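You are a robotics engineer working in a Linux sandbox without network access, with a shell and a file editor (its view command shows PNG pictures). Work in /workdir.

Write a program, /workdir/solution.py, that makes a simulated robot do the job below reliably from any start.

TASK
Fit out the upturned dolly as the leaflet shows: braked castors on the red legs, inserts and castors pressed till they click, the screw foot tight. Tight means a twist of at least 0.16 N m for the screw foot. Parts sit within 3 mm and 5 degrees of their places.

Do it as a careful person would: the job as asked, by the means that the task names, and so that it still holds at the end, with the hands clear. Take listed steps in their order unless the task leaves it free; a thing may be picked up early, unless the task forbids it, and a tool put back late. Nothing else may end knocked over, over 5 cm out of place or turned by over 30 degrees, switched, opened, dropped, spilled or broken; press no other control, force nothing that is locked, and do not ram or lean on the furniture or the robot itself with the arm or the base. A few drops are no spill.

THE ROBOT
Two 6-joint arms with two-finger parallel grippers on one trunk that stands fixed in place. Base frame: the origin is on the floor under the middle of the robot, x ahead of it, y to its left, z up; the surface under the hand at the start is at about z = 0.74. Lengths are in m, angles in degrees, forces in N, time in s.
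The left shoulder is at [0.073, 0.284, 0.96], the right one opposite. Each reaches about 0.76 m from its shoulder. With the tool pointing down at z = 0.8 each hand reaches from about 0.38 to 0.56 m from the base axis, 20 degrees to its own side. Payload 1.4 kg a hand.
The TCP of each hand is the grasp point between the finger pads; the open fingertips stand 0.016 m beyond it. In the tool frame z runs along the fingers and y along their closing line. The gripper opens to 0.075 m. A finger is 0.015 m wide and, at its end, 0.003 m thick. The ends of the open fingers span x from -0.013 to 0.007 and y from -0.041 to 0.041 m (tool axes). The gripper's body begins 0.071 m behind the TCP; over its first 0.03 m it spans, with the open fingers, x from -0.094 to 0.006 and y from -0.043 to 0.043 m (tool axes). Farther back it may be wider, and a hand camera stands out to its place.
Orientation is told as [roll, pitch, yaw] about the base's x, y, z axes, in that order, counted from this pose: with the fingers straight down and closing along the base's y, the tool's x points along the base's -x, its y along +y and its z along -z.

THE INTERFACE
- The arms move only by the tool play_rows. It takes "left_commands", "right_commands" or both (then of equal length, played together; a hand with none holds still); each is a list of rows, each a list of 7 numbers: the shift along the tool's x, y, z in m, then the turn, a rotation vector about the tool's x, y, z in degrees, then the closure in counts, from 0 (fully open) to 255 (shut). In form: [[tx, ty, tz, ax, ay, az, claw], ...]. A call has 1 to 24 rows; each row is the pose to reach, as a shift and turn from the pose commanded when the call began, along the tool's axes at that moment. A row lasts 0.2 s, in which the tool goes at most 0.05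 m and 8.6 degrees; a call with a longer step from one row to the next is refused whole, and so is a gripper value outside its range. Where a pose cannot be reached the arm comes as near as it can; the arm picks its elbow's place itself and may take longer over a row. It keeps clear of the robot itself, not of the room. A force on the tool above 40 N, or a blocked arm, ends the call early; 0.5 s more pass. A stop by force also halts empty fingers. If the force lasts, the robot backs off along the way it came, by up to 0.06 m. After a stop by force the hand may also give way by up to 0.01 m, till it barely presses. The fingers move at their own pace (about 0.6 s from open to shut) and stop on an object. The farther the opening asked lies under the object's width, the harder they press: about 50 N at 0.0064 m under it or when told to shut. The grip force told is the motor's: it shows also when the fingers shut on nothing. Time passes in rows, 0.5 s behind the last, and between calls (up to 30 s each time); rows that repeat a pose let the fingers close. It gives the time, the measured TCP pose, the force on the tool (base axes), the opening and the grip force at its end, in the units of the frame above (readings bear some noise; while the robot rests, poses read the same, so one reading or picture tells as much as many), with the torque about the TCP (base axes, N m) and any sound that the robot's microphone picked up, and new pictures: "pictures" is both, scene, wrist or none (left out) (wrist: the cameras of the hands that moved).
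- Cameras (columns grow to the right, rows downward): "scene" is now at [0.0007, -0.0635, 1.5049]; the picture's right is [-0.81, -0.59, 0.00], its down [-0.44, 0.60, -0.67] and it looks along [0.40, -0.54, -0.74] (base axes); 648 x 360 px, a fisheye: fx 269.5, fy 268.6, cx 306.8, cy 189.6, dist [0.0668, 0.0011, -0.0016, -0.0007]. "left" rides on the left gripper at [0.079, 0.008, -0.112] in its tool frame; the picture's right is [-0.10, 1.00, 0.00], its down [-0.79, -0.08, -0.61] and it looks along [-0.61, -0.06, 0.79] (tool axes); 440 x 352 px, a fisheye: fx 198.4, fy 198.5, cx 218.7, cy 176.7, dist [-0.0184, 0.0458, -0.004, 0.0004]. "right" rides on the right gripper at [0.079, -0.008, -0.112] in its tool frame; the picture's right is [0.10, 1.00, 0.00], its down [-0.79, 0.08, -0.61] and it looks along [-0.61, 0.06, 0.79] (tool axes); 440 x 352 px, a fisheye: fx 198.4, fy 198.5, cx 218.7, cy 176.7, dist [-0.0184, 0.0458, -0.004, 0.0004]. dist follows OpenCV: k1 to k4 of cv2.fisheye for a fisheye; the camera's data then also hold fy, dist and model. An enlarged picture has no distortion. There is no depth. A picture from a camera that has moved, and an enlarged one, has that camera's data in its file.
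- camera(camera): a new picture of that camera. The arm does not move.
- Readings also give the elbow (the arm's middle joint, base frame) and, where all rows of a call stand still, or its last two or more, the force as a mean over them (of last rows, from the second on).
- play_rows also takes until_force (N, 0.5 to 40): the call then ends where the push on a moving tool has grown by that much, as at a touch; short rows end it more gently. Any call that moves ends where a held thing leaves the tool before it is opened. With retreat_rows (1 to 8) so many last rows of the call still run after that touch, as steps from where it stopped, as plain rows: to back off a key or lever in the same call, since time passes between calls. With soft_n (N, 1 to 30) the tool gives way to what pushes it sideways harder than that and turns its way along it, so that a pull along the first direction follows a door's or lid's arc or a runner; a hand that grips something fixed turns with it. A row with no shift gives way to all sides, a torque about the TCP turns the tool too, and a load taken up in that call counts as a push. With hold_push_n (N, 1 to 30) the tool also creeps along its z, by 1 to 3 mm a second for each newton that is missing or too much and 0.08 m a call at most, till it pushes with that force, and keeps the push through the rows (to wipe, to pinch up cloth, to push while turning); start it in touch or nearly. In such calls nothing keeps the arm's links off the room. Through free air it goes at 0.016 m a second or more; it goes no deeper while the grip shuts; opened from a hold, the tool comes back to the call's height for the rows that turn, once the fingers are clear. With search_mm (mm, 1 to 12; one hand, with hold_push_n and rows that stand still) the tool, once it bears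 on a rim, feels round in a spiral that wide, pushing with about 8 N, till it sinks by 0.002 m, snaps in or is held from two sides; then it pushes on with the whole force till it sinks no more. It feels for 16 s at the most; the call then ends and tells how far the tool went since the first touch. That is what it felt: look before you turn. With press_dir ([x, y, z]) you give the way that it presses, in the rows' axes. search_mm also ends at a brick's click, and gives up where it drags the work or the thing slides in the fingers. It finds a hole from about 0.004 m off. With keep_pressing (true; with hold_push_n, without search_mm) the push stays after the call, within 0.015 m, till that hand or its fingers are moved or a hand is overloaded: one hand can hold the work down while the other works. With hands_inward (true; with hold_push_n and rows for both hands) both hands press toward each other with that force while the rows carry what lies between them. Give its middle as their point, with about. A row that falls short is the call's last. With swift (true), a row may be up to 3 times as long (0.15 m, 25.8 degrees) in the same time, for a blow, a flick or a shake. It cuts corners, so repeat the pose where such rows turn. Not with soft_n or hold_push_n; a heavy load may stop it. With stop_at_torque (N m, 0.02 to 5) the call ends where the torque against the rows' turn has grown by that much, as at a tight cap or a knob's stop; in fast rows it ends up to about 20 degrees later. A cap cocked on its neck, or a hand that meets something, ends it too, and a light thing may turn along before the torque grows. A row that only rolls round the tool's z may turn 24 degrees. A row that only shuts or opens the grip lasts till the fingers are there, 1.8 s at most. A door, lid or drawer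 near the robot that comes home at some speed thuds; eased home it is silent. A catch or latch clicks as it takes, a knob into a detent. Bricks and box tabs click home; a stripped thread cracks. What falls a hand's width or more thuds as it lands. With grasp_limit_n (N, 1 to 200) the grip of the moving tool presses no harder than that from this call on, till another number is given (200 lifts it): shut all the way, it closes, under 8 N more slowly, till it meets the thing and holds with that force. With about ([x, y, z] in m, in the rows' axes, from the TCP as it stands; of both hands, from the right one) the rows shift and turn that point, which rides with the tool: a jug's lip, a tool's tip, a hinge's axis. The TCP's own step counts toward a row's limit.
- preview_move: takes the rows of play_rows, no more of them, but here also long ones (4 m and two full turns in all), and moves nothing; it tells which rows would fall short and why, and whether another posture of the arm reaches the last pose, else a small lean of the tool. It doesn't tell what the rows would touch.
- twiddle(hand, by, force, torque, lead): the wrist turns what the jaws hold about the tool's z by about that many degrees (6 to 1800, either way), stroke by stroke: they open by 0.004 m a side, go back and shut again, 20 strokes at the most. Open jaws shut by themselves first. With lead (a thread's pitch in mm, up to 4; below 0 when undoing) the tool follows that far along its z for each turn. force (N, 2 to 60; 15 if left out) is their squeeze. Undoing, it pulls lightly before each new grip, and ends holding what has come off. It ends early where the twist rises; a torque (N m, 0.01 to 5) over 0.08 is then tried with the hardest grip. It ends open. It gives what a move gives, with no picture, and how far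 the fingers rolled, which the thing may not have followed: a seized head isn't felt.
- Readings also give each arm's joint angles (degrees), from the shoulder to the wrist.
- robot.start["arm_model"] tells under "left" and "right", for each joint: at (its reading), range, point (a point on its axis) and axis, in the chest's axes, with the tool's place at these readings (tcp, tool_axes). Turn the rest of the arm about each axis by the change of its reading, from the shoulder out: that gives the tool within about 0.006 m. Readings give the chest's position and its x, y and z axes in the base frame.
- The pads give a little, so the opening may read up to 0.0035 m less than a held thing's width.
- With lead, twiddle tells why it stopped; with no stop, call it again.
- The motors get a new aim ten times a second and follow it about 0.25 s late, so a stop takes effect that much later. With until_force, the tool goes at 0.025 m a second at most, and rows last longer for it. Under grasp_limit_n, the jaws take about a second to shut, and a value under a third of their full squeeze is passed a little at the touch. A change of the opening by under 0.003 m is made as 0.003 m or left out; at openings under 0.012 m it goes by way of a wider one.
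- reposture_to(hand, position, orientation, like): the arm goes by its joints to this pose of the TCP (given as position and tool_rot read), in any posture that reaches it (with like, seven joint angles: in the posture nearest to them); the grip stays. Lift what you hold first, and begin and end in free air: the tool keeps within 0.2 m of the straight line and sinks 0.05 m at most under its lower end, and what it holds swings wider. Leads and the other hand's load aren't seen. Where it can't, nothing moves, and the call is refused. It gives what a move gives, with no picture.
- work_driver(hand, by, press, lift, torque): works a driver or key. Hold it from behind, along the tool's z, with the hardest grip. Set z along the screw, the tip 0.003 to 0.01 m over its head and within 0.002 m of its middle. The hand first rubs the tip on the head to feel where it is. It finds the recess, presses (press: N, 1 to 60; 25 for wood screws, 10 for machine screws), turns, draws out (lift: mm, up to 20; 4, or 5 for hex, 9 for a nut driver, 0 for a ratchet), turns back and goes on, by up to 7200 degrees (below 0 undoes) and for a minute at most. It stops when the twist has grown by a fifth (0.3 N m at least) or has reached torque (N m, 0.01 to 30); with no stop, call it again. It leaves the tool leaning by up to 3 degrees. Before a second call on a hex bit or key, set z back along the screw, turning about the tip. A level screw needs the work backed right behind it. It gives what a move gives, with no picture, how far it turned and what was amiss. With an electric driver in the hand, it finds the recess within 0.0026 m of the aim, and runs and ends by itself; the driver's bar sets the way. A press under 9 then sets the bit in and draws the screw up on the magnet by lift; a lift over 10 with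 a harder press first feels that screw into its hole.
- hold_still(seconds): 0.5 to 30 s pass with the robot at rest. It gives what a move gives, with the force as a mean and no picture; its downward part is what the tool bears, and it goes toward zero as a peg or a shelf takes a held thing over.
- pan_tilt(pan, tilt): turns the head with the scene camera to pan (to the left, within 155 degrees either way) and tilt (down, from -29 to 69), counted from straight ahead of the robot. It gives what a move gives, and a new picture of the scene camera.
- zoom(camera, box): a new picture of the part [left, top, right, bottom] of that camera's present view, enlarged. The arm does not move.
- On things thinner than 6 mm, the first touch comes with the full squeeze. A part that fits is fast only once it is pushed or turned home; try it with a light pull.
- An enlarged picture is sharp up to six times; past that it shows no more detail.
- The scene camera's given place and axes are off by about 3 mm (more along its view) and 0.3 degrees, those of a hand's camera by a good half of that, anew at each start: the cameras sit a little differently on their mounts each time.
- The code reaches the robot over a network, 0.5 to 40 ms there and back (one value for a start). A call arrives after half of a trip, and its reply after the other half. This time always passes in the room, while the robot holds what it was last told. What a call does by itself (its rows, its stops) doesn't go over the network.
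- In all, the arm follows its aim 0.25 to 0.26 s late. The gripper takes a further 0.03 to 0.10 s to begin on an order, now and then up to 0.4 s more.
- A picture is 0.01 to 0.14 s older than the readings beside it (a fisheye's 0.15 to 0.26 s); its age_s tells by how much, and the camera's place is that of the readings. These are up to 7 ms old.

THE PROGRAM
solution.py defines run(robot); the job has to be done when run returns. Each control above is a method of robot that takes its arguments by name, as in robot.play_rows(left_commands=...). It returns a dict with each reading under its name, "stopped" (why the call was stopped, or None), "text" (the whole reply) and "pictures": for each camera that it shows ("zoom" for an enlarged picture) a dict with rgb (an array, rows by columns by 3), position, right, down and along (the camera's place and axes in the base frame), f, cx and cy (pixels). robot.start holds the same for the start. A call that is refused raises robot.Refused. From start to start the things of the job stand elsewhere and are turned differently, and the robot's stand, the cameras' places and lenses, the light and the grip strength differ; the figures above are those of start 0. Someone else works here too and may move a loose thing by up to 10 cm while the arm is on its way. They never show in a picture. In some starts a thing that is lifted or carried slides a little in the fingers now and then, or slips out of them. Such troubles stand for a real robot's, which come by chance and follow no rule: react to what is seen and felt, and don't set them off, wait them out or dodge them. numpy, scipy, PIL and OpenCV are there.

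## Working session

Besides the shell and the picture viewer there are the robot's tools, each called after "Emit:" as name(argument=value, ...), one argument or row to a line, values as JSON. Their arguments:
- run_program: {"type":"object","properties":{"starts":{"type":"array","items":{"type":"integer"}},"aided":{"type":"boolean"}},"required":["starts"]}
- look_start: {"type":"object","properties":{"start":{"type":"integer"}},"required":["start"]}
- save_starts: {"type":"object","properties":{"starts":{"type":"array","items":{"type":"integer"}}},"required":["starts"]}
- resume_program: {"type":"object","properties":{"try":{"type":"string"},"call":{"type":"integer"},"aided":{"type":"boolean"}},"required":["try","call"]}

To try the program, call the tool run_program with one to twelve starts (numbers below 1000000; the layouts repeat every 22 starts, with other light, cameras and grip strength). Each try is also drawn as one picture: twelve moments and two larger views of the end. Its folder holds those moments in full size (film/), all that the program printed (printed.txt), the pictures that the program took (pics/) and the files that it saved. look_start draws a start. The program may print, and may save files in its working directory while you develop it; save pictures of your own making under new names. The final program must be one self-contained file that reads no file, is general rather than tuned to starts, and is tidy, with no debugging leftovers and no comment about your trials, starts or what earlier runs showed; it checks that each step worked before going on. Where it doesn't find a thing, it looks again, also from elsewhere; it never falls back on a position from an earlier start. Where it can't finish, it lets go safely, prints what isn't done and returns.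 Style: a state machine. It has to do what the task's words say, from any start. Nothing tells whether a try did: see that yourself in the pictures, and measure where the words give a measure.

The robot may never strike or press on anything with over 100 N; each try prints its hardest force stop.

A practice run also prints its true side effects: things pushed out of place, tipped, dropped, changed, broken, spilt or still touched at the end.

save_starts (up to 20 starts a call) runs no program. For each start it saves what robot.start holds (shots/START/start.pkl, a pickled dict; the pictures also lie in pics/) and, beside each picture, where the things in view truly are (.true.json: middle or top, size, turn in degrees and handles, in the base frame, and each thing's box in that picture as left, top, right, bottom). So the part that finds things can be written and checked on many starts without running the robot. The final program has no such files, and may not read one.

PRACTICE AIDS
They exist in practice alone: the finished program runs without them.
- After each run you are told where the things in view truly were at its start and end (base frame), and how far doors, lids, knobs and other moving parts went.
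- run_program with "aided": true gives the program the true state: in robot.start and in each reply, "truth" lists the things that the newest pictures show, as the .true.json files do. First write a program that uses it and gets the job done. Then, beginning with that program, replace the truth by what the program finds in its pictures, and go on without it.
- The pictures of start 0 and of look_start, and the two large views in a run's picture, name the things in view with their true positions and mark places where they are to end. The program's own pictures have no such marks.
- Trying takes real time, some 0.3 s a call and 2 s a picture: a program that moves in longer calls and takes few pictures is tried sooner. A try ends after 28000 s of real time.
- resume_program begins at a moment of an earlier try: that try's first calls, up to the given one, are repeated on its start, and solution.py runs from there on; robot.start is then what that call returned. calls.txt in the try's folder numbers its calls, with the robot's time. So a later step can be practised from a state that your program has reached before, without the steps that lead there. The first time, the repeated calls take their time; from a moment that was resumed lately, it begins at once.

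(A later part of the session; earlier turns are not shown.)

```bash
cd /workdir; cat src/d_things.py src/e_space.py
```

```text
# ---------------------------------------------------------------- the things of the job (sizes in mm)
# A part's origin is where it bears on its seat, and it goes in along its -z.

I = np.eye(4)
RAIL_END, RAIL_Y, LEG_X, LEG_TOP, BOSS_TOP, TUBE = 160, 90, 122, 65, 55, 12.5
RACK_TOP, RACK_SLOTS = 30, (-124, -62, 0, 62, 124)


def at(x=0.0, y=0.0, z=0.0):
    return shift(x * MM, y * MM, z * MM)


def sections(*rows):
    """Sections of a body from rows of (z, half width, corner radius), or of (z, radius) where it is round."""
    return [tuple(np.array(v) * MM for v in (row[0], row[1], row[-1])) for row in rows]


def box(x, y, z, T=I):
    """A box for the collision checks, from its extents: its pose and half sizes."""
    low, high = np.array([x, y, z], float).T
    return T @ at(*(low + high) / 2), (high - low) / 2 * MM


def dolly_shape():
    shape, tube = Shape(3 * MM, gloss=0.55), (TUBE, 3.6)
    for sy in (-1, 1):
        shape.body(at(0, sy * RAIL_Y, TUBE) @ turn(Y, 90), sections((-RAIL_END, *tube), (RAIL_END, *tube)), "blue",
                   ends=(False, False))
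        for sx in (-1, 1):
            end = at(sx * RAIL_END, sy * RAIL_Y, TUBE) @ turn(Y, 90 * sx)
            shape.mouth(end, 10.5 * MM, 0.8 * MM, "light", "light")
            points, normals, tangents = section(TUBE * MM, 3.5 * MM, shape.spacing)
            shape.edge(end, points, tangents, normals, Z, 0, None, "blue")
            top = normals @ end[2, :3] > 0.9
            shape.edge(end, points[top], tangents[top], normals[top], Z, 0, "blue")
            leg = at(sx * LEG_X, sy * RAIL_Y)
            shape.body(leg, sections((2 * TUBE, TUBE, 2.3), (LEG_TOP, TUBE, 2.3)), "red" if sx > 0 else "blue",
                       ends=(False, True))
            shape.mouth(leg @ at(z=LEG_TOP), 10.5 * MM, 0.8 * MM, "light", "light")
    for x in (-75, 0, 75):
        shape.body(at(x, 0, TUBE) @ turn(X, 90), sections((-74.5, *tube), (74.5, *tube)), "blue", ends=(False, False))
    shape.body(I, sections((2 * TUBE, 10.5), (BOSS_TOP, 10.5)), "light", ends=(False, True))
    return shape.mouth(at(z=BOSS_TOP), 5 * MM, 5 * MM, "light", "light")


def buffer_shape():
    shape = Shape(1 * MM)
    shape.body(I, sections((-14, 8.6, 2), (-10, 10.4, 2), (0, 10.4, 2)), "black", ends=(True, False))
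    return shape.body(I, sections((0, 12.45, 1.5), (13.5, 12.45, 1.5), (16, 9.85, 1.5)), "black")


def foot_shape():
    shape = Shape(1.5 * MM)
    shape.body(I, sections((-20, 4), (-18, 5), (0, 5)), "steel", ends=(True, False))
    shape.body(I, sections((0, 8.2), (6, 8.2)), "steel")
    shape.body(I, sections((6, 5), (54, 5)), "steel", ends=(False, False))
    shape.solids.append(Solid(prism(sections((54.3, 19.2), (65.7, 19.2)))))
    angle = np.arange(96)[:, None] * np.pi / 48
    lobes = (20 + 0.75 * np.cos(8 * angle)) * (X * np.cos(angle) + Y * np.sin(angle)) * MM
    tangents = unit(np.roll(lobes, -1, 0) - np.roll(lobes, 1, 0))
    shape.edge(at(z=66), lobes, tangents, Z, np.cross(tangents, Z), 0, "black", "light")
    shape.edge(at(z=54), lobes, tangents, np.cross(tangents, Z), -Z, 0, "black")
    return shape


def ring_shape():
    shape = Shape(1.5 * MM)
    shape.body(I, sections((0, 25), (3, 28), (13, 28), (16, 25)), "yellow", creases={2: "light"},
               hole=sections((-1, 13.85, 1), (17, 13.85, 1)))
    for face in (at(z=14.4), at(z=1.6) @ turn(X, 180)):
        shape.mouth(face, 13.15 * MM, 2.2 * MM, "yellow", "light", flare=1)
    return shape


def insert_shape():
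    shape = Shape(1 * MM)
    shape.body(I, sections((-21, 9.1, 1), (-19, 10.3, 1), (0, 10.3, 1)), "white", ends=(True, False))
    shape.body(I, sections((0, 12.5, 1.9), (10, 12.5, 1.9), (11, 11.5, 1.9)), "white",
               hole=sections((-1, 6.5), (13, 6.5)))
    return shape.mouth(at(z=9.3), 5.7 * MM, 5.7 * MM, "light", "light", flare=1)


def castor_shape(braked):
    shape = Shape(1.5 * MM)
    shape.body(I, sections((-22, 4), (-20, 5), (0, 5)), "steel", ends=(True, False))
    shape.body(I, sections((0, 18), (10, 18), (12, 16)), "steel", creases={1: "steel", 2: "steel"})
    wheel = at(14.3, 0, 42) @ turn(X, 90)
    shape.body(wheel, sections((-9, 22), (-6, 25), (6, 25), (9, 22)), "grey")
    fork = np.array([(-16, 11), (17, 11), (23.8, 42), (19.3, 49.2), (9.3, 49.2), (4.8, 42)]) * MM
    for side, y in ((0, 13), (180, -11.3)):
        shape.body(wheel @ turn(X, side), sections((8, 15.2), (9.3, 15.2)), "light", ends=(False, True),
                   creases={1: "light"})
        shape.plate(at(y=y) @ turn(X, 90), fork, 1.7 * MM, "steel")
    if braked:
        shape.body(at(45.5, 0, 17) @ turn(Y, 77), sections((-28, (2, 10.5), 1), (0, (2, 10.5), 1)), "red",
                   ends=(False, True))
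    return shape


def finger_shape():
    """The outlines of the wide open fingers, in the tool's frame."""
    shape = Shape(1.5 * MM)
    outer = np.array([(7, 41.05, 14), (7, 43.15, 2), (7, 45.25, -10), (7, 53.55, -30)])
    inner = np.array([(6, 36.95, 15), (-8, 38.15, 15), (-20, 38.45, 2), (-34, 39.65, -12), (-50, 40.95, -28)])
    tip = np.array([(7, 38, 16.6), (7, 40.5, 16.6)])
    for side in (-1, 1):
        for line, faces in ((outer, (X, side * Y)), (inner, (-side * Y, unit(Z - X / 2))), (tip, (X, Z))):
            points = line * (1, side, 1) * MM
                shape.line(I, a, b, *faces, 0, "black")
    return shape


def pinch(T, tilt):
    """The tool's pose with its pads on T's z axis, leaning by tilt, and its lowest corner at T's level."""
    leaning = turn(Y, -tilt) @ pose(axes=FLIPPED) @ at(z=-12)
    corners = carry(leaning, np.array([(7, 0, 16), (-8, 0, 16)]) * MM)
    return T @ shift(z=-corners[:, 2].min()) @ leaning


def upright_grips(level, yaws, tilts, width, T=I):
    """Grips as (pose of the tool in the part's frame, width between the pads)."""
    return [(T @ pinch(at(z=level) @ turn(Z, yaw), tilt), width) for yaw in yaws for tilt in tilts]


def edge_grips(behind, width):
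    """Grips on a lying buffer with the fingers' straight edge so far behind its shoulder."""
    grips = []
    for side, tilt in itertools.product(SQUARE, (-20, -10, 0, 10, 20, 30, 40)):
        grip = pinch(at(z=-9 + max(tilt, 0) / 4), tilt)
        (x0, _, z0), (x1, _, z1) = carry(grip, np.array([(7, 0, 16), (7, 0, -20)]) * MM)
        edge = min(x0, np.interp(TUBE * MM, (z0, z1), (x0, x1)))
        grips.append((turn(Z, side) @ turn(Y, -90) @ shift(behind * MM - edge) @ grip, width))
    return grips


def turning_grips():
    """Grips on a lying buffer from every side, by which it can be laid down anew."""
    return [grip for side in SQUARE for x, yaws, width in ((6, (0,), 25), (8, (180,), 25), (1, (90, 270), 30))
            for grip in upright_grips(-8, yaws, (0, 15, 30, 40, 47), width, turn(Z, side) @ turn(Y, -90) @ at(x))]


class Kind:
    """A sort of thing: its looks, its bulk, and for a part how it lies, is held and goes in.

    Pokes are like grips, with the fingertips behind the part to push it home."""

    def __init__(self, name, shape, colour, boxes, rests=(I,), turns=(0,), grips=(), pokes=(), depth=0, squeeze=200,
                 soft=False, clicks=False, likeness=0.7, solidity=0.0):
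        self.name, self.shape, self.colour, self.boxes, self.rests = name, shape, colour, boxes, rests
        self.turns = np.array([turn(Z, angle) for angle in turns])
        self.grips, self.widths = np.array([g[0] for g in grips]), np.array([g[1] for g in grips]) * MM
        self.pokes, self.poke_widths = np.array([g[0] for g in pokes]), np.array([g[1] for g in pokes]) * MM
        self.depth, self.squeeze, self.soft, self.clicks, self.likeness = depth * MM, squeeze, soft, clicks, likeness
        self.solidity = solidity
        grid = np.array(list(itertools.product((-1, 0, 1), repeat=3)))
        self.points = np.vstack([carry(T, half * grid) for T, half in boxes])
        self.middle = (self.points.min(0) + self.points.max(0)) / 2
        self.radius = np.linalg.norm(self.points - self.middle, axis=1).max()

    def balls(self, T=I):
        return np.pad(carry(T, self.points), ((0, 0), (0, 1)))


def castor_kind(name, braked):
    boxes = [box((-5, 5), (-5, 5), (-22, 0)), box((-18, 18), (-18, 18), (0, 12)), box((-13, 24), (-15, 15), (12, 49)),
             box((-10, 39), (-9, 9), (32, 52)), box((-3, 31), (-9, 9), (20, 66))]
    return Kind(name, castor_shape(braked), "grey", boxes + [box((18, 46), (-11, 11), (9, 19))] * braked, rests=[],
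                grips=upright_grips(31, (90, 270), (-15, 0, 15, 30, 45), 50, at(14.3)),
                pokes=upright_grips(66.5, (0, 180), (0,), 4, at(14.3)), depth=22, clicks=True, likeness=0.58)


SQUARE = (0, 90, 180, 270)
WIDE = (-TUBE, TUBE)
DOLLY = Kind("dolly", dolly_shape(), "blue",
             [box((-RAIL_END, RAIL_END), WIDE, (0, 25), at(y=y)) for y in (-RAIL_Y, RAIL_Y)]
             + [box(WIDE, (-RAIL_Y, RAIL_Y), (0, 25), at(x)) for x in (-75, 0, 75)]
             + [box(WIDE, WIDE, (0, LEG_TOP), at(x, y)) for x in (-LEG_X, LEG_X) for y in (-RAIL_Y, RAIL_Y)]
             + [box((-11, 11), (-11, 11), (0, BOSS_TOP))],
             grips=[g for x in (-75, 75) for g in upright_grips(7, (90, 270), (0,), 25, at(x))], likeness=0.55)
RACK = Kind("rack", Shape(4 * MM).body(I, sections((0, (33, 153), 0.5), (RACK_TOP, (33, 153), 0.5)), "wood"), "wood",
            [box((-33, 33), (-153, 153), (0, RACK_TOP))], turns=(0, 180), likeness=0.33)
LEAFLET = Kind("leaflet", Shape(8 * MM).plate(turn(Y, -60), np.array([(0, -210), (297, -210), (297, 210), (0, 210)]) * MM,
                                              0.5 * MM, "white"), "white",
               [box((0, 297), (-210, 210), (-30, 2), turn(Y, -60))], likeness=0.55)
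BUFFER = Kind("end buffer", buffer_shape(), "black", [box(WIDE, WIDE, (0, 16)), box((-10, 10), (-10, 10), (-14, 0))],
              rests=[at(z=TUBE) @ turn(Y, 90)], turns=SQUARE, grips=edge_grips(2.5, 25) + turning_grips(),
              pokes=edge_grips(16, 13), depth=14, squeeze=20, soft=True, solidity=0.75)
FOOT = Kind("screw foot", foot_shape(), "black",
            [box((-5, 5), (-5, 5), (-20, 0)), box((-8, 8), (-8, 8), (0, 54)), box((-19, 19), (-19, 19), (54, 66))],
            rests=[], turns=range(0, 360, 45), grips=upright_grips(50, range(0, 360, 45), (0,), 42), depth=20,
            squeeze=20, likeness=0.58)
RING = Kind("bumper ring", ring_shape(), "yellow",
            [box((-26, 26), (-11, 11), (0, 16), turn(Z, angle)) for angle in (0, 45, 90, 135)], turns=SQUARE,
            grips=upright_grips(3, range(0, 360, 15), (0, 15, 30, 40), 56),
            pokes=upright_grips(16, SQUARE, (0,), 36), depth=40, squeeze=7, soft=True, solidity=0.6)
INSERT = Kind("leg insert", insert_shape(), "white", [box(WIDE, WIDE, (0, 11)), box((-10, 10), (-10, 10), (-21, 0))],
              rests=[at(z=21)], turns=SQUARE, grips=upright_grips(4.5, SQUARE, (-15, 0, 15, 30, 45), 25),
              pokes=upright_grips(11, SQUARE, (0,), 15), depth=21, clicks=True, solidity=0.25)
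PLAIN, BRAKED = castor_kind("plain castor", False), castor_kind("braked castor", True)
PARTS = (FOOT, PLAIN, BRAKED, RING, INSERT, BUFFER)
FINGERS = finger_shape()


class Thing:
    """A thing on the table; a part that has been fitted has a seat. It is sure once the hand's camera has seen it."""

    def __init__(self, kind, T):
        self.kind, self.T, self.seat, self.sure = kind, T, None, False

    def middle(self):
        return carry(self.T, self.kind.middle)

    def solids(self):
        return [solid.moved(self.T, 1.5 * MM) for solid in self.kind.shape.solids]


class Seat:
    """A place on the dolly that takes a part."""

    def __init__(self, kind, T, where):
        self.kind, self.T, self.where = kind, T, where
        self.part, self.fast, self.done = None, False, False    # fast: the part has clicked or is tight


def leaflet_steps():
    """The seats in the dolly's frame (red legs toward +x), step by step as the leaflet shows them."""
    corners = [(sx, sy, f"{'red' if sx > 0 else 'blue'} corner {k + 1}") for sx in (-1, 1)
               for k, sy in enumerate((-1, 1))]

    def on_legs(kind, z, ends=(-1, 1)):
        return [Seat(kind, at(sx * LEG_X, sy * RAIL_Y, z), where) for sx, sy, where in corners if sx in ends]

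    def in_rails(end):
        return [Seat(BUFFER, at(sx * RAIL_END, sy * RAIL_Y, TUBE) @ turn(Y, 90 * sx), where)
                for sx, sy, where in corners if sx == end]

    return [in_rails(1), in_rails(-1), [Seat(FOOT, at(z=BOSS_TOP), "middle boss")], on_legs(RING, 2 * TUBE),
            on_legs(INSERT, LEG_TOP), on_legs(PLAIN, LEG_TOP + 11, (-1,)), on_legs(BRAKED, LEG_TOP + 11, (1,))]


# ---------------------------------------------------------------- room for the hand

FINGER_SECTIONS = np.array([(16, -8, 3), (-12, -34, 8), (-30, -52, 16), (-52, -94, 25), (-74, -94, 29)], float)
HAND_BALLS = np.array([(x, y, z, 2) for x in np.linspace(-92, 5, 6) for y in np.linspace(-46, 46, 5) for z in (-62, -96)]
                      + [(-44, 0, z, 34) for z in (-120, -160, -200, -240)]
                      + [(79, -8, -112, 26), (40, -4, -120, 22)]) * MM
TRUNK = Kind("trunk", None, None, [box((-200, 165), (-440, 440), (-300, -110)), box((-10, 125), (-365, -235), (-110, 90))])


@functools.lru_cache(None)
def hand_balls(opening):
    """Centres and radii of balls that cover the hand, in the tool's frame."""
    points = []
    for z in (16, 9, 0, -10, -20, -31, -42, -52, -63, -74):
        back, thickness = (np.interp(-z, -FINGER_SECTIONS[:, 0], FINGER_SECTIONS[:, k]) for k in (1, 2))
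        splay = (16 - z) * 0.06
        points += [(x, side * (opening / MM / 2 + y), z, 0) for x in np.linspace(back, 7, int(-back / 14) + 3)
                   for side in (-1, 1) for y in (splay, thickness)]
    return np.r_[np.array(points) * MM, HAND_BALLS]


def hand_solids(T, opening):
    """What the hand hides from a camera."""
    parts = [[(x, side * (opening / MM / 2 + y), z) for z, back, thickness in rows for x in (back, 7)
              for y in (0, thickness)] for side in (-1, 1) for rows in (FINGER_SECTIONS[:2], FINGER_SECTIONS[1:])]
    parts += [list(itertools.product((-94, 7), (-48, 48), (-98, -60))),
              list(itertools.product((-75, -13), (-31, 31), (-220, -90)))]
    return [Solid(np.array(corners) * MM, grow=1.2 * MM).moved(T) for corners in parts]


class Space:
    """The boxes that the hand has to keep clear of."""

    def __init__(self, things, table=True):
        boxes = [(thing.T @ T, half) for thing in things for T, half in thing.kind.boxes]
        self.boxes = [(inverse(T).astype(np.float32), half.astype(np.float32)) for T, half in boxes]
        self.middles = np.array([T[:3, 3] for T, _ in boxes]).reshape(-1, 3)
        self.extents = np.array([np.abs(T[:3, :3]) @ half for T, half in boxes]).reshape(-1, 3)
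        self.floor = TABLE if table else 0.0

    def clearance(self, poses, balls, most=0.02):
        """For each pose, the least distance from the boxes and the table of balls that ride with it."""
        points = (balls[:, :3] @ np.swapaxes(poses[:, :3, :3], 1, 2) + poses[:, None, :3, 3]).astype(np.float32)
        low, high = (points - balls[:, 3:]).min(1)[:, None], (points + balls[:, 3:]).max(1)[:, None]
        least = np.minimum(low[:, 0, 2] - self.floor, most)
        close = (np.abs((low + high) / 2 - self.middles) - (high - low) / 2 - self.extents).max(-1) < most
        for k in np.flatnonzero(close.any(0)):
            (back, half), near = self.boxes[k], close[:, k]
            beyond = np.abs(carry(back, points[near])) - half
            outside = np.maximum(beyond, 0)
            distance = np.sqrt(dot(outside, outside)) + np.minimum(beyond.max(-1), 0) - balls[:, 3]
            least[near] = np.minimum(least[near], distance.min(1))
        return least


class Bench:
    """What is known to stand on the table, and the seats on the dolly."""

    def __init__(self, chest):
        self.trunk, self.dolly, self.things = Thing(TRUNK, chest), None, []
        self.steps = leaflet_steps()

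    def seats(self):
        return [seat for step in self.steps for seat in step]

    def of(self, kind):
        return [thing for thing in self.things if thing.kind is kind]

    def loose(self, *kinds):
        return [thing for thing in self.things if thing.kind in (kinds or PARTS) and thing.seat is None]

    def forget(self, things):
        gone = list(things)
        self.things = [thing for thing in self.things if thing not in gone]

    def work(self):
        """The dolly with the parts that it has so far."""
        return [self.dolly] + [thing for thing in self.things if thing.seat is not None]

    def move_dolly(self, T):
        change = T @ inverse(self.dolly.T)
        for thing in self.work():
            thing.T = T if thing is self.dolly else change @ thing.T

    def solids(self, *but):
        return [solid for thing in self.things if thing not in but for solid in thing.solids()]

    def space(self, *but, table=True):
        return Space([thing for thing in self.things + [self.trunk] if thing not in but], table)
```

```bash
cd /workdir; cat src/g_hand.py src/h_plan.py
```

```text
# ---------------------------------------------------------------- the working hand

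MARGIN = 0.014       # room kept round the hand on its way
STAND_OFF = 0.05     # from where the hand looks at a part before it takes it
PAD_GIVE = 0.0015    # by which the opening reads less than a held thing's width


class Trouble(Exception):
    """A step did not go as it should."""


def eased(a, b):
    """Joint aims from a to b that start and end gently."""
    count = int(np.abs((b - a) * (1.4, 1.4, 1.2, 1, 1, 1)).max() / 5.2) + 2
    return list(a + (b - a) * (1 - np.cos(np.linspace(0, np.pi, count + 1)[1:, None])) / 2)


def line_between(A, B, step):
    """Poses on the straight way from A to B, at most step metres and 6 degrees apart."""
    move = to_step(inverse(A) @ B)
    count = int(max(np.linalg.norm(move[:3]) / step, np.linalg.norm(move[3:]) / DEG / 6)) + 1
    return np.array([A @ to_pose(move * k / count) for k in range(1, count + 1)])


def zoom_on(robot, name, picture, camera, point, radius):
    """An enlarged picture of a ball in space, from a camera at a pose whose lens is that of the picture."""
    view = View(picture, camera)
    distance = np.linalg.norm(point - camera[:3, 3])
    half = min(max(view.focal[0] * np.arctan(radius / distance), 37), view.size.min() / 2)
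    middle = np.clip(view.pixels(np.asarray(point)), half, view.size - half)
    return robot.zoom(camera=name, box=[int(v) for v in np.r_[middle - half, middle + half]])["pictures"]["zoom"]


class Hand:
    """The right hand with its camera, moved by where it truly is."""

    def __init__(self, robot):
        self.robot, self.arm = robot, Arm(robot, "right")
        self.model = Calibration(self.arm)
        self.part = self.hold = None    # what it holds, and that part's pose in the tool's frame
        self.span = 0.0                 # the held part's width between the pads
        self.bias = np.zeros(6)         # what the aims have to add for the joints to rest where they should
        self.chance = np.random.default_rng(0)

    def tool(self):
        return self.model.tool()

    def solids(self):
        return hand_solids(self.tool(), self.arm.width)

    def balls(self):
        balls = hand_balls(round(self.arm.width, 3))
        return balls if self.part is None else np.r_[balls, self.part.kind.balls(self.hold)]

    def load(self):
        """The held part, where it is now."""
        self.part.T = self.tool() @ self.hold
        return self.part

    def has(self, span):
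        """Whether the fingers have stopped on something of about that width."""
        return -0.006 < self.arm.width + PAD_GIVE - span < 0.004

    def load_shape(self):
        """The held part's shape as the grip squashes it."""
        kind = self.part.kind
        ratio = min((self.arm.width + PAD_GIVE) / self.span, 1.0)
        return kind.shape.squashed(self.hold[1, :3], ratio) if kind.soft else kind.shape

    def zoom(self, point, radius):
        lens = self.robot.start["pictures"]["right"]
        picture = zoom_on(self.robot, "right", lens, self.model.camera(), point, radius)
        return View(picture, self.model.camera())

    def wide_view(self):
        return View(self.robot.camera(camera="right")["pictures"]["right"], self.model.camera())

    def room(self, poses):
        return joint_room(self.model.joints(poses))

    def joints(self, poses):
        q = self.model.joints(poses)
        if np.min(joint_room(q)) < 0.5:
            raise Trouble("a pose is out of reach")
        return q

    def play(self, aims, **options):
        reply = self.arm.play(aims, **options)
        if reply["stopped"]:
            self.arm.anchor()
            raise Trouble(f"the arm was stopped ({reply['stopped']})")
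        return reply

    def fingers(self, opening, limit=200):
        self.arm.claw = float(255 * (1 - min(opening, OPENING) / OPENING))
        self.play([self.arm.aim] * (4 if limit == 200 else 7), grasp_limit_n=limit)

    def line_to(self, T, step):
        return self.joints(line_between(self.model.tool(self.arm.aim - self.bias), T, step)) + self.bias

    def glide(self, T, step=0.01):
        """Moves the tool along a straight line."""
        self.play(self.line_to(T, step))

    def settle(self, T, within=0.4 * MM):
        """Glides to a pose in free air and works off what the joints' friction and sag leave."""
        q, way = self.joints(T), list(self.line_to(T, 0.01))
        for _ in range(4):
            self.play(way + shaken(q + self.bias))
            way = []
            if apart(self.tool(), T)[0] < within:
                break
            self.bias = np.clip(self.bias + 0.8 * (q - self.arm.q), -1.5 * FRICTION, 1.5 * FRICTION)

    def creep(self, poses, point=None, force=0):
        """Goes through poses with a tremor that frees the joints, and presses at a point with a force."""
        q = self.joints(poses)
        if point is not None:
            q = q + SERVO_GIVE * joint_torques(self.model.links(q), point, force)
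        return self.play(q + self.bias + TREMOR * (-1) ** np.arange(len(q))[:, None])

    def route(self, goal, space):
        """Corners of a way through joint space to the goal that keeps clear of everything, or None."""
        start, balls = self.arm.aim, self.balls()
        ends = self.model.tool(np.array([start, goal]))
        end_room = space.clearance(ends, balls)
        for attempt in range(400):
            lifts = self.chance.normal(0, (0.3, 1, 0.7, 0.7, 0.2, 0.5), (2, 6)) * min(attempt / 3 + 4, 22)
            lifts[:, 1] = -np.abs(lifts[:, 1])
            corners = ([start, goal] if attempt == 0 else [start, (start + goal) / 2 + lifts[0], goal] if attempt % 3 == 1
                       else [start, start + lifts[0], goal + lifts[1], goal])
            path = np.vstack([np.linspace(a, b, int(np.abs(b - a).max() / 1.5) + 2) for a, b in zip(corners, corners[1:])])
            if joint_room(path).min() < min(2, joint_room(start)):
                continue
            tools = self.model.tool(path)
            gone = np.linalg.norm(tools[:, None, :3, 3] - ends[:, :3, 3], axis=-1)
            if np.all(space.clearance(tools, balls) >= np.minimum((end_room + 0.25 * gone).min(1) - MM, MARGIN)):
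                return corners
        return None

    def travel(self, goal, space):
        """Takes the hand to a pose, or to joint angles, round whatever stands in the way."""
        corners = self.route(self.joints(goal) if goal.ndim == 2 else goal, space)
        if corners is None:
            raise Trouble("no free way for the hand")
        aims = [q for a, b in zip(corners, corners[1:]) for q in eased(a, b)]
        self.play(aims + aims[-1:])

    def reach_for(self, T, opening, space):
        """Travels to a pose, to stand there with that opening; the fingers stay the narrower way meanwhile."""
        if opening < self.arm.width:
            self.fingers(opening)
        self.travel(T, space)
        if opening > self.arm.width + 2 * MM:
            self.fingers(opening)

    def let_go(self, opening):
        """Stops pushing, opens the fingers and draws them back along their length."""
        T, self.part = self.tool(), None
        self.play(list(np.linspace(self.arm.aim, self.arm.q + self.bias, 3)[1:]))
        self.fingers(opening)
        self.glide(T @ shift(z=-STAND_OFF))

    def rise(self, space):
        """Lifts the hand out from among the things, straight up or back along the fingers."""
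        T = self.tool()
        if space.clearance(T[None], self.balls())[0] < MARGIN:
            ways = np.array([[pose(k * way) @ T for k in (0.01, 0.025, STAND_OFF)] for way in (-T[:3, 2], Z)])
            worth = [space.clearance(way, self.balls()).sum() - (self.room(way).min() < 1) for way in ways]
            self.glide(ways[np.argmax(worth), -1])

    def viewpoints(self, point, distance, space):
        """Free poses from which the camera faces a point, the most comfortable first."""
        bearing = np.arctan2(*(point - self.arm.base[:3, 3])[1::-1]) / DEG
        options = sorted(itertools.product((0, -25, 25, -55, 55, -85, 85), (0, 10, 20, 30, 40, -10, -20), (1, 0.8, 0.6)),
                         key=lambda o: abs(o[0]) / 2 + abs(o[1]) + 70 * (1 - o[2]))
        poses = np.array([pose(point) @ turn(Z, bearing) @ turn(Y, -tilt) @ turn(Z, swing)
                          @ pose(axes=FLIPPED) @ shift(-0.02, 0, -distance * share) for swing, tilt, share in options])
        poses = poses[self.room(poses) > 5]
        return poses[space.clearance(poses, self.balls()) > MARGIN]

    def find_fingers(self, views):
        """Corrects the camera's given place on the hand by where the wide open fingers show in its views."""
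        lever = adjoint(self.arm.mount)
        prior = np.linalg.inv(lever @ np.linalg.inv(belief(2.0, 0.15)) @ lever.T)
        fit = fit_shape(FINGERS, I, [view.taken_from(self.arm.mount) for view in views], prior, (5, 3, 2, 1, 0.7))
        if fit.good(0.45, 60):
            self.arm.mount = inverse(fit.T) @ self.arm.mount


# ---------------------------------------------------------------- choosing grips and places

PLAY = 0.013        # by which the open fingers are wider than the part
SLIDES = (15, 25, 33, 41)    # millimetres by which the dolly may be drawn away from the rack
SIGHT = np.array([(*np.multiply((79, -8, -172), k) + (0, 0, 5), 6) for k in np.linspace(0.15, 0.7, 9)]) * MM
LANES = Kind("lanes", None, None,
             [box((RAIL_END, RAIL_END + 70), (-26, 26), (0, 40), turn(Z, end) @ at(y=y))
              for end in (0, 180) for y in (-RAIL_Y, RAIL_Y)])
UPWARD = np.array([0.02 * Z, 0.04 * Z])


def way_out(kind, T):
    """Shifts that take a part out of its seat at T, and on to where it can be seen in the hand."""
    out = T[:3, 2] * (kind.depth + 0.007)
    return np.array([out / 2, out, out + Z * (0.006 if T[2, 2] > 0.5 else 0.045)])


class Move:
    """A part, the grip to take it by, and its goal: a seat, or else a pose on the table."""

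    def __init__(self, cost, part, grip, width, seat=None, place=None):
        self.cost, self.part, self.grip, self.width, self.seat, self.place = cost, part, grip, width, seat, place


def best_grip(costs, part, seat=None, place=None):
    k = costs.argmin()
    return Move(costs[k], part, part.kind.grips[k], part.kind.widths[k], seat, place)


def cheapest(moves):
    return min((move for move in moves if move and np.isfinite(move.cost)), key=lambda move: move.cost, default=None)


class Planner:
    """Weighs the ways to handle the parts as things stand; an impossible way costs infinitely much."""

    def __init__(self, hand, bench, *ignored):
        self.hand, self.bench, self.ignored = hand, bench, ignored
        self.least = 1.5 * MM if hand.part is None else -0.3 * MM    # room asked for round the fingertips
        self.spaces = functools.lru_cache(None)(self._spaces)

    def _spaces(self, part):
        """Apart from the part in hand: the dolly with its parts and the table, and all the rest."""
        work = self.bench.work()
        return Space([thing for thing in work if thing is not part]), self.bench.space(part, *work, *self.ignored, table=False)

    def effort(self, tools, widths, way, part=None):
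        """The cost of taking or leaving a part with the tool at each of these poses."""
        work, others = self.spaces(part)
        cost = np.full(len(tools), np.inf)
        for width in np.unique(widths):
            which = np.flatnonzero((widths == width) & (tools[:, 2, 2] < -0.63))
            poses = np.array([tools[which] @ shift(z=-back) for back in (0, 0.02, STAND_OFF)]
                             + [pose(step) @ tools[which] for step in (0 * Z, *way)])
            room = self.hand.room(poses).min(0)
            which, poses, room = which[room > 3], poses[:, room > 3], room[room > 3]
            if len(which) == 0:
                continue
            gap, touch = np.ones((2, len(which)))
            for group, balls in ((poses[:3], hand_balls(width + PLAY)), (poses[3:], hand_balls(width))):
                tips, flat = balls[:, 2] > -0.025, group.reshape(-1, 4, 4)
                free = np.minimum(others.clearance(flat, balls), work.clearance(flat, balls[~tips]))
                gap = np.minimum(gap, free.reshape(group.shape[:2]).min(0))
                touch = np.minimum(touch, work.clearance(flat, balls[tips]).reshape(group.shape[:2]).min(0))
            lean = np.arccos(np.minimum(-tools[which, 2, 2], 1)) / DEG
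            total = lean + 1.5 * np.maximum(15 - room, 0) + 0.7 * np.maximum(12 - gap / MM, 0) ** 2
            cost[which] = np.where((gap > 2 * MM) & (touch > self.least), total, np.inf)
        return cost

    def taking(self, part, T=None, grips=slice(None)):
        """The cost of each grip on a part where it lies, or if it lay at T."""
        tools = (part.T if T is None else T) @ part.kind.grips[grips]
        unseen = np.any([space.clearance(tools, SIGHT) < 0 for space in self.spaces(part)], axis=0)
        return self.effort(tools, part.kind.widths[grips], UPWARD, part) + 40 * unseen

    def seating(self, seat, grips, widths, part=None):
        """The cost of each grip at a seat, for each turn of the part that fits there."""
        kind, T = seat.kind, self.bench.dolly.T @ seat.T
        way = way_out(kind, T)
        blocked = self.spaces(part)[1].clearance(np.array([pose(step) @ T for step in way]), kind.balls()).min() < 3 * MM
        tools = (T @ kind.turns[:, None] @ grips).reshape(-1, 4, 4)
        cost = self.effort(tools, np.tile(widths, len(kind.turns)), way, part).reshape(len(kind.turns), -1)
        return cost + (np.inf if blocked else 0)

    def fitting(self, part, seat):
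        return self.seating(seat, part.kind.grips, part.kind.widths, part).min(0)

    def direct(self, part, seats):
        """The best way to take a part straight to one of the seats."""
        taking = self.taking(part)
        return cheapest(best_grip(taking + self.fitting(part, seat), part, seat) for seat in seats)

    def places(self, part):
        """Free places on the table, well within reach, for each the poses in which the part may be laid there."""
        dolly = self.bench.dolly.T
        if not part.kind.rests:
            return
        spots = np.array([shift(x, y, TABLE) for x in np.arange(0.22, 0.5, 0.025) for y in np.arange(-0.76, 0.05, 0.025)])
        kept = [Thing(LANES, dolly)] + [Thing(DOLLY, dolly @ at(x)) for x in SLIDES[1::2]]
        ball = np.array([[0, 0, 0.01, part.kind.radius]])
        free = np.minimum(self.bench.space(part, table=False).clearance(spots, ball) - 0.008,
                          Space(kept, table=False).clearance(spots, ball))
        reach = np.linalg.norm(spots[:, :2, 3] - self.hand.arm.base[:2, 3], axis=1)
        rank = np.abs(reach - 0.39) - 3 * free + 0.2 * np.linalg.norm(spots[:, :3, 3] - part.middle(), axis=1)
        rest = part.kind.rests[0]
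        rest = pose(-carry(rest, part.kind.middle) * (1, 1, 0)) @ rest
        for k in np.argsort(rank)[free[np.argsort(rank)] > 0][:12]:
            yield [spots[k] @ turn(Z, yaw) @ rest for yaw in range(0, 360, 30)]

    def laying(self, part, T, grips, widths):
        """The cost of each grip for laying a part down at T, for each of its turns."""
        tools = (T @ part.kind.turns[:, None] @ grips).reshape(-1, 4, 4)
        return self.effort(tools, np.tile(widths, len(part.kind.turns)), UPWARD, part).reshape(len(part.kind.turns), -1)

    def best_place(self, part, grips, widths, costs, onward):
        """Cost, grip and pose for laying a part where it is easy to take again; onward is each grip's later cost."""
        again = np.flatnonzero(np.isfinite(onward))
        best = (np.inf, 0, None)
        for tried, poses in enumerate(self.places(part) if len(again) and len(grips) else ()):
            for T in poses:
                later = (self.taking(part, T, again) + onward[again]).min()
                if later + costs.min() < best[0]:
                    cost = self.laying(part, T, grips, widths) + costs + later
                    way, grip = np.unravel_index(cost.argmin(), cost.shape)
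                    best = min(best, (cost.min(), grip, T @ part.kind.turns[way]), key=lambda entry: entry[0])
            if tried >= 2 and np.isfinite(best[0]):
                break
        return best

    def by_the_table(self, part, seats):
        """The best way to lay a part down so that it can go to one of the seats; with no seats, just aside."""
        kind, taking = part.kind, self.taking(part)
        first = np.argsort(taking)[:min(np.isfinite(taking).sum(), 6)]
        onward = np.min([self.fitting(part, seat) for seat in seats], 0) if seats else np.zeros(len(taking))
        cost, grip, T = self.best_place(part, kind.grips[first], kind.widths[first], taking[first], onward)
        return Move(cost + 40, part, kind.grips[first[grip]], kind.widths[first[grip]], place=T) if T is not None else None

    def onward(self, move):
        """Where the held part can go, held as it is: to its seat or place if possible, or else to a free place."""
        part, grips, widths = self.hand.part, inverse(self.hand.hold)[None], np.array([round(self.hand.arm.width, 3)])
        if move.seat is not None:
            cost = self.seating(move.seat, grips, widths)[:, 0]
            goal = self.bench.dolly.T @ move.seat.T @ part.kind.turns[cost.argmin()]
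            if np.isfinite(cost.min()):
                return Move(cost.min(), part, grips[0], move.width, move.seat, goal)
        elif move.place is not None and np.isfinite(self.laying(part, move.place, grips, widths)[0, 0]):
            return move
        cost, _, T = self.best_place(part, grips, widths, np.zeros(1), np.zeros(len(part.kind.grips)))
        return cheapest([Move(cost, part, grips[0], move.width, place=T)])

    def poking(self, seat):
        """The best way to push a part home with the fingertips."""
        kind, T = seat.kind, self.bench.dolly.T @ seat.T
        cost = self.effort(T @ kind.pokes, kind.poke_widths, way_out(kind, T), seat.part)
        return cheapest([Move(cost.min(), seat.part, kind.pokes[cost.argmin()], kind.poke_widths[cost.argmin()], seat, T)])

    def best_move(self, parts, seats):
        move = cheapest(self.direct(part, seats) for part in parts)
        if move is None or move.cost > 70:
            return cheapest([move] + [self.by_the_table(part, seats) for part in parts])
        return move

    def aside(self, things, near):
        """A move that takes one of the things out of the way, the one nearest to some points first."""
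        for thing in sorted(things, key=lambda t: np.linalg.norm(t.middle() - near, axis=1).min()):
            move = self.by_the_table(thing, [])
            if move is not None:
                return move
        return None


def seat_cost(planner, seats):
    return max(planner.seating(seat, seat.kind.grips, seat.kind.widths).min() for seat in seats)


def room_needed(hand, bench, seats, start):
    """Where to slide the dolly, at most to the last of SLIDES from its start, to free the seats; None if not at all."""
    here, small = bench.dolly.T, bench.loose(BUFFER, INSERT, RING)
    gone = (inverse(start) @ here)[0, 3] / MM
    options = [(seat_cost(Planner(hand, bench, *small), seats) - 15, None)]
    for x in SLIDES:
        if x > gone + 8:
            bench.move_dolly(here @ at(x - gone))
            if not in_the_way(bench, bench.dolly.T, bench.of(LEAFLET) + bench.of(RACK)):
                options.append((seat_cost(Planner(hand, bench, *small), seats) + 0.3 * x, bench.dolly.T))
    bench.move_dolly(here)
    return min(options, key=lambda option: option[0])[1]


def in_the_way(bench, goal, things):
    """The things that the dolly would run into on its way to the goal."""
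    way = np.array([bench.dolly.T] + list(line_between(bench.dolly.T, goal, 0.01))) @ inverse(bench.dolly.T)
    swept = Space([Thing(thing.kind, T @ thing.T) for T in way for thing in bench.work()], table=False)
    return [thing for thing in things if swept.clearance(thing.T[None], thing.kind.balls())[0] < 6 * MM]


def next_move(hand, bench, seats, home):
    """The next thing to do toward filling the open seats of a step, or None; home is where the dolly first stood."""
    kind, planner = seats[0].kind, Planner(hand, bench)
    targets = np.array([(bench.dolly.T @ seat.T)[:3, 3] for seat in seats])
    if kind is BUFFER and len(seats) == 2 and seats[0].T[0, 3] < 0:
        goal = room_needed(hand, bench, seats, home)
        if goal is not None:
            obstacles = in_the_way(bench, goal, bench.loose())
            if obstacles:
                return planner.aside(obstacles, targets)
            return cheapest([best_grip(planner.taking(bench.dolly), bench.dolly, place=goal)])
    parts = bench.loose(kind)
    move = planner.best_move(parts, seats)
    if move is None or move.cost > 160:
        near = np.r_[targets, [part.middle() for part in parts]]
        for thing in sorted(bench.loose(BUFFER, INSERT, RING), key=lambda t: np.linalg.norm(t.middle() - targets, axis=1).min()):
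            if np.sort(np.linalg.norm(thing.middle() - near, axis=1))[int(thing in parts)] < 0.17:
                freed = Planner(hand, bench, thing).best_move([part for part in parts if part is not thing], seats)
                if freed is not None and (move is None or freed.cost < move.cost - 60):
                    return planner.aside([thing], near) or move
    return move
```

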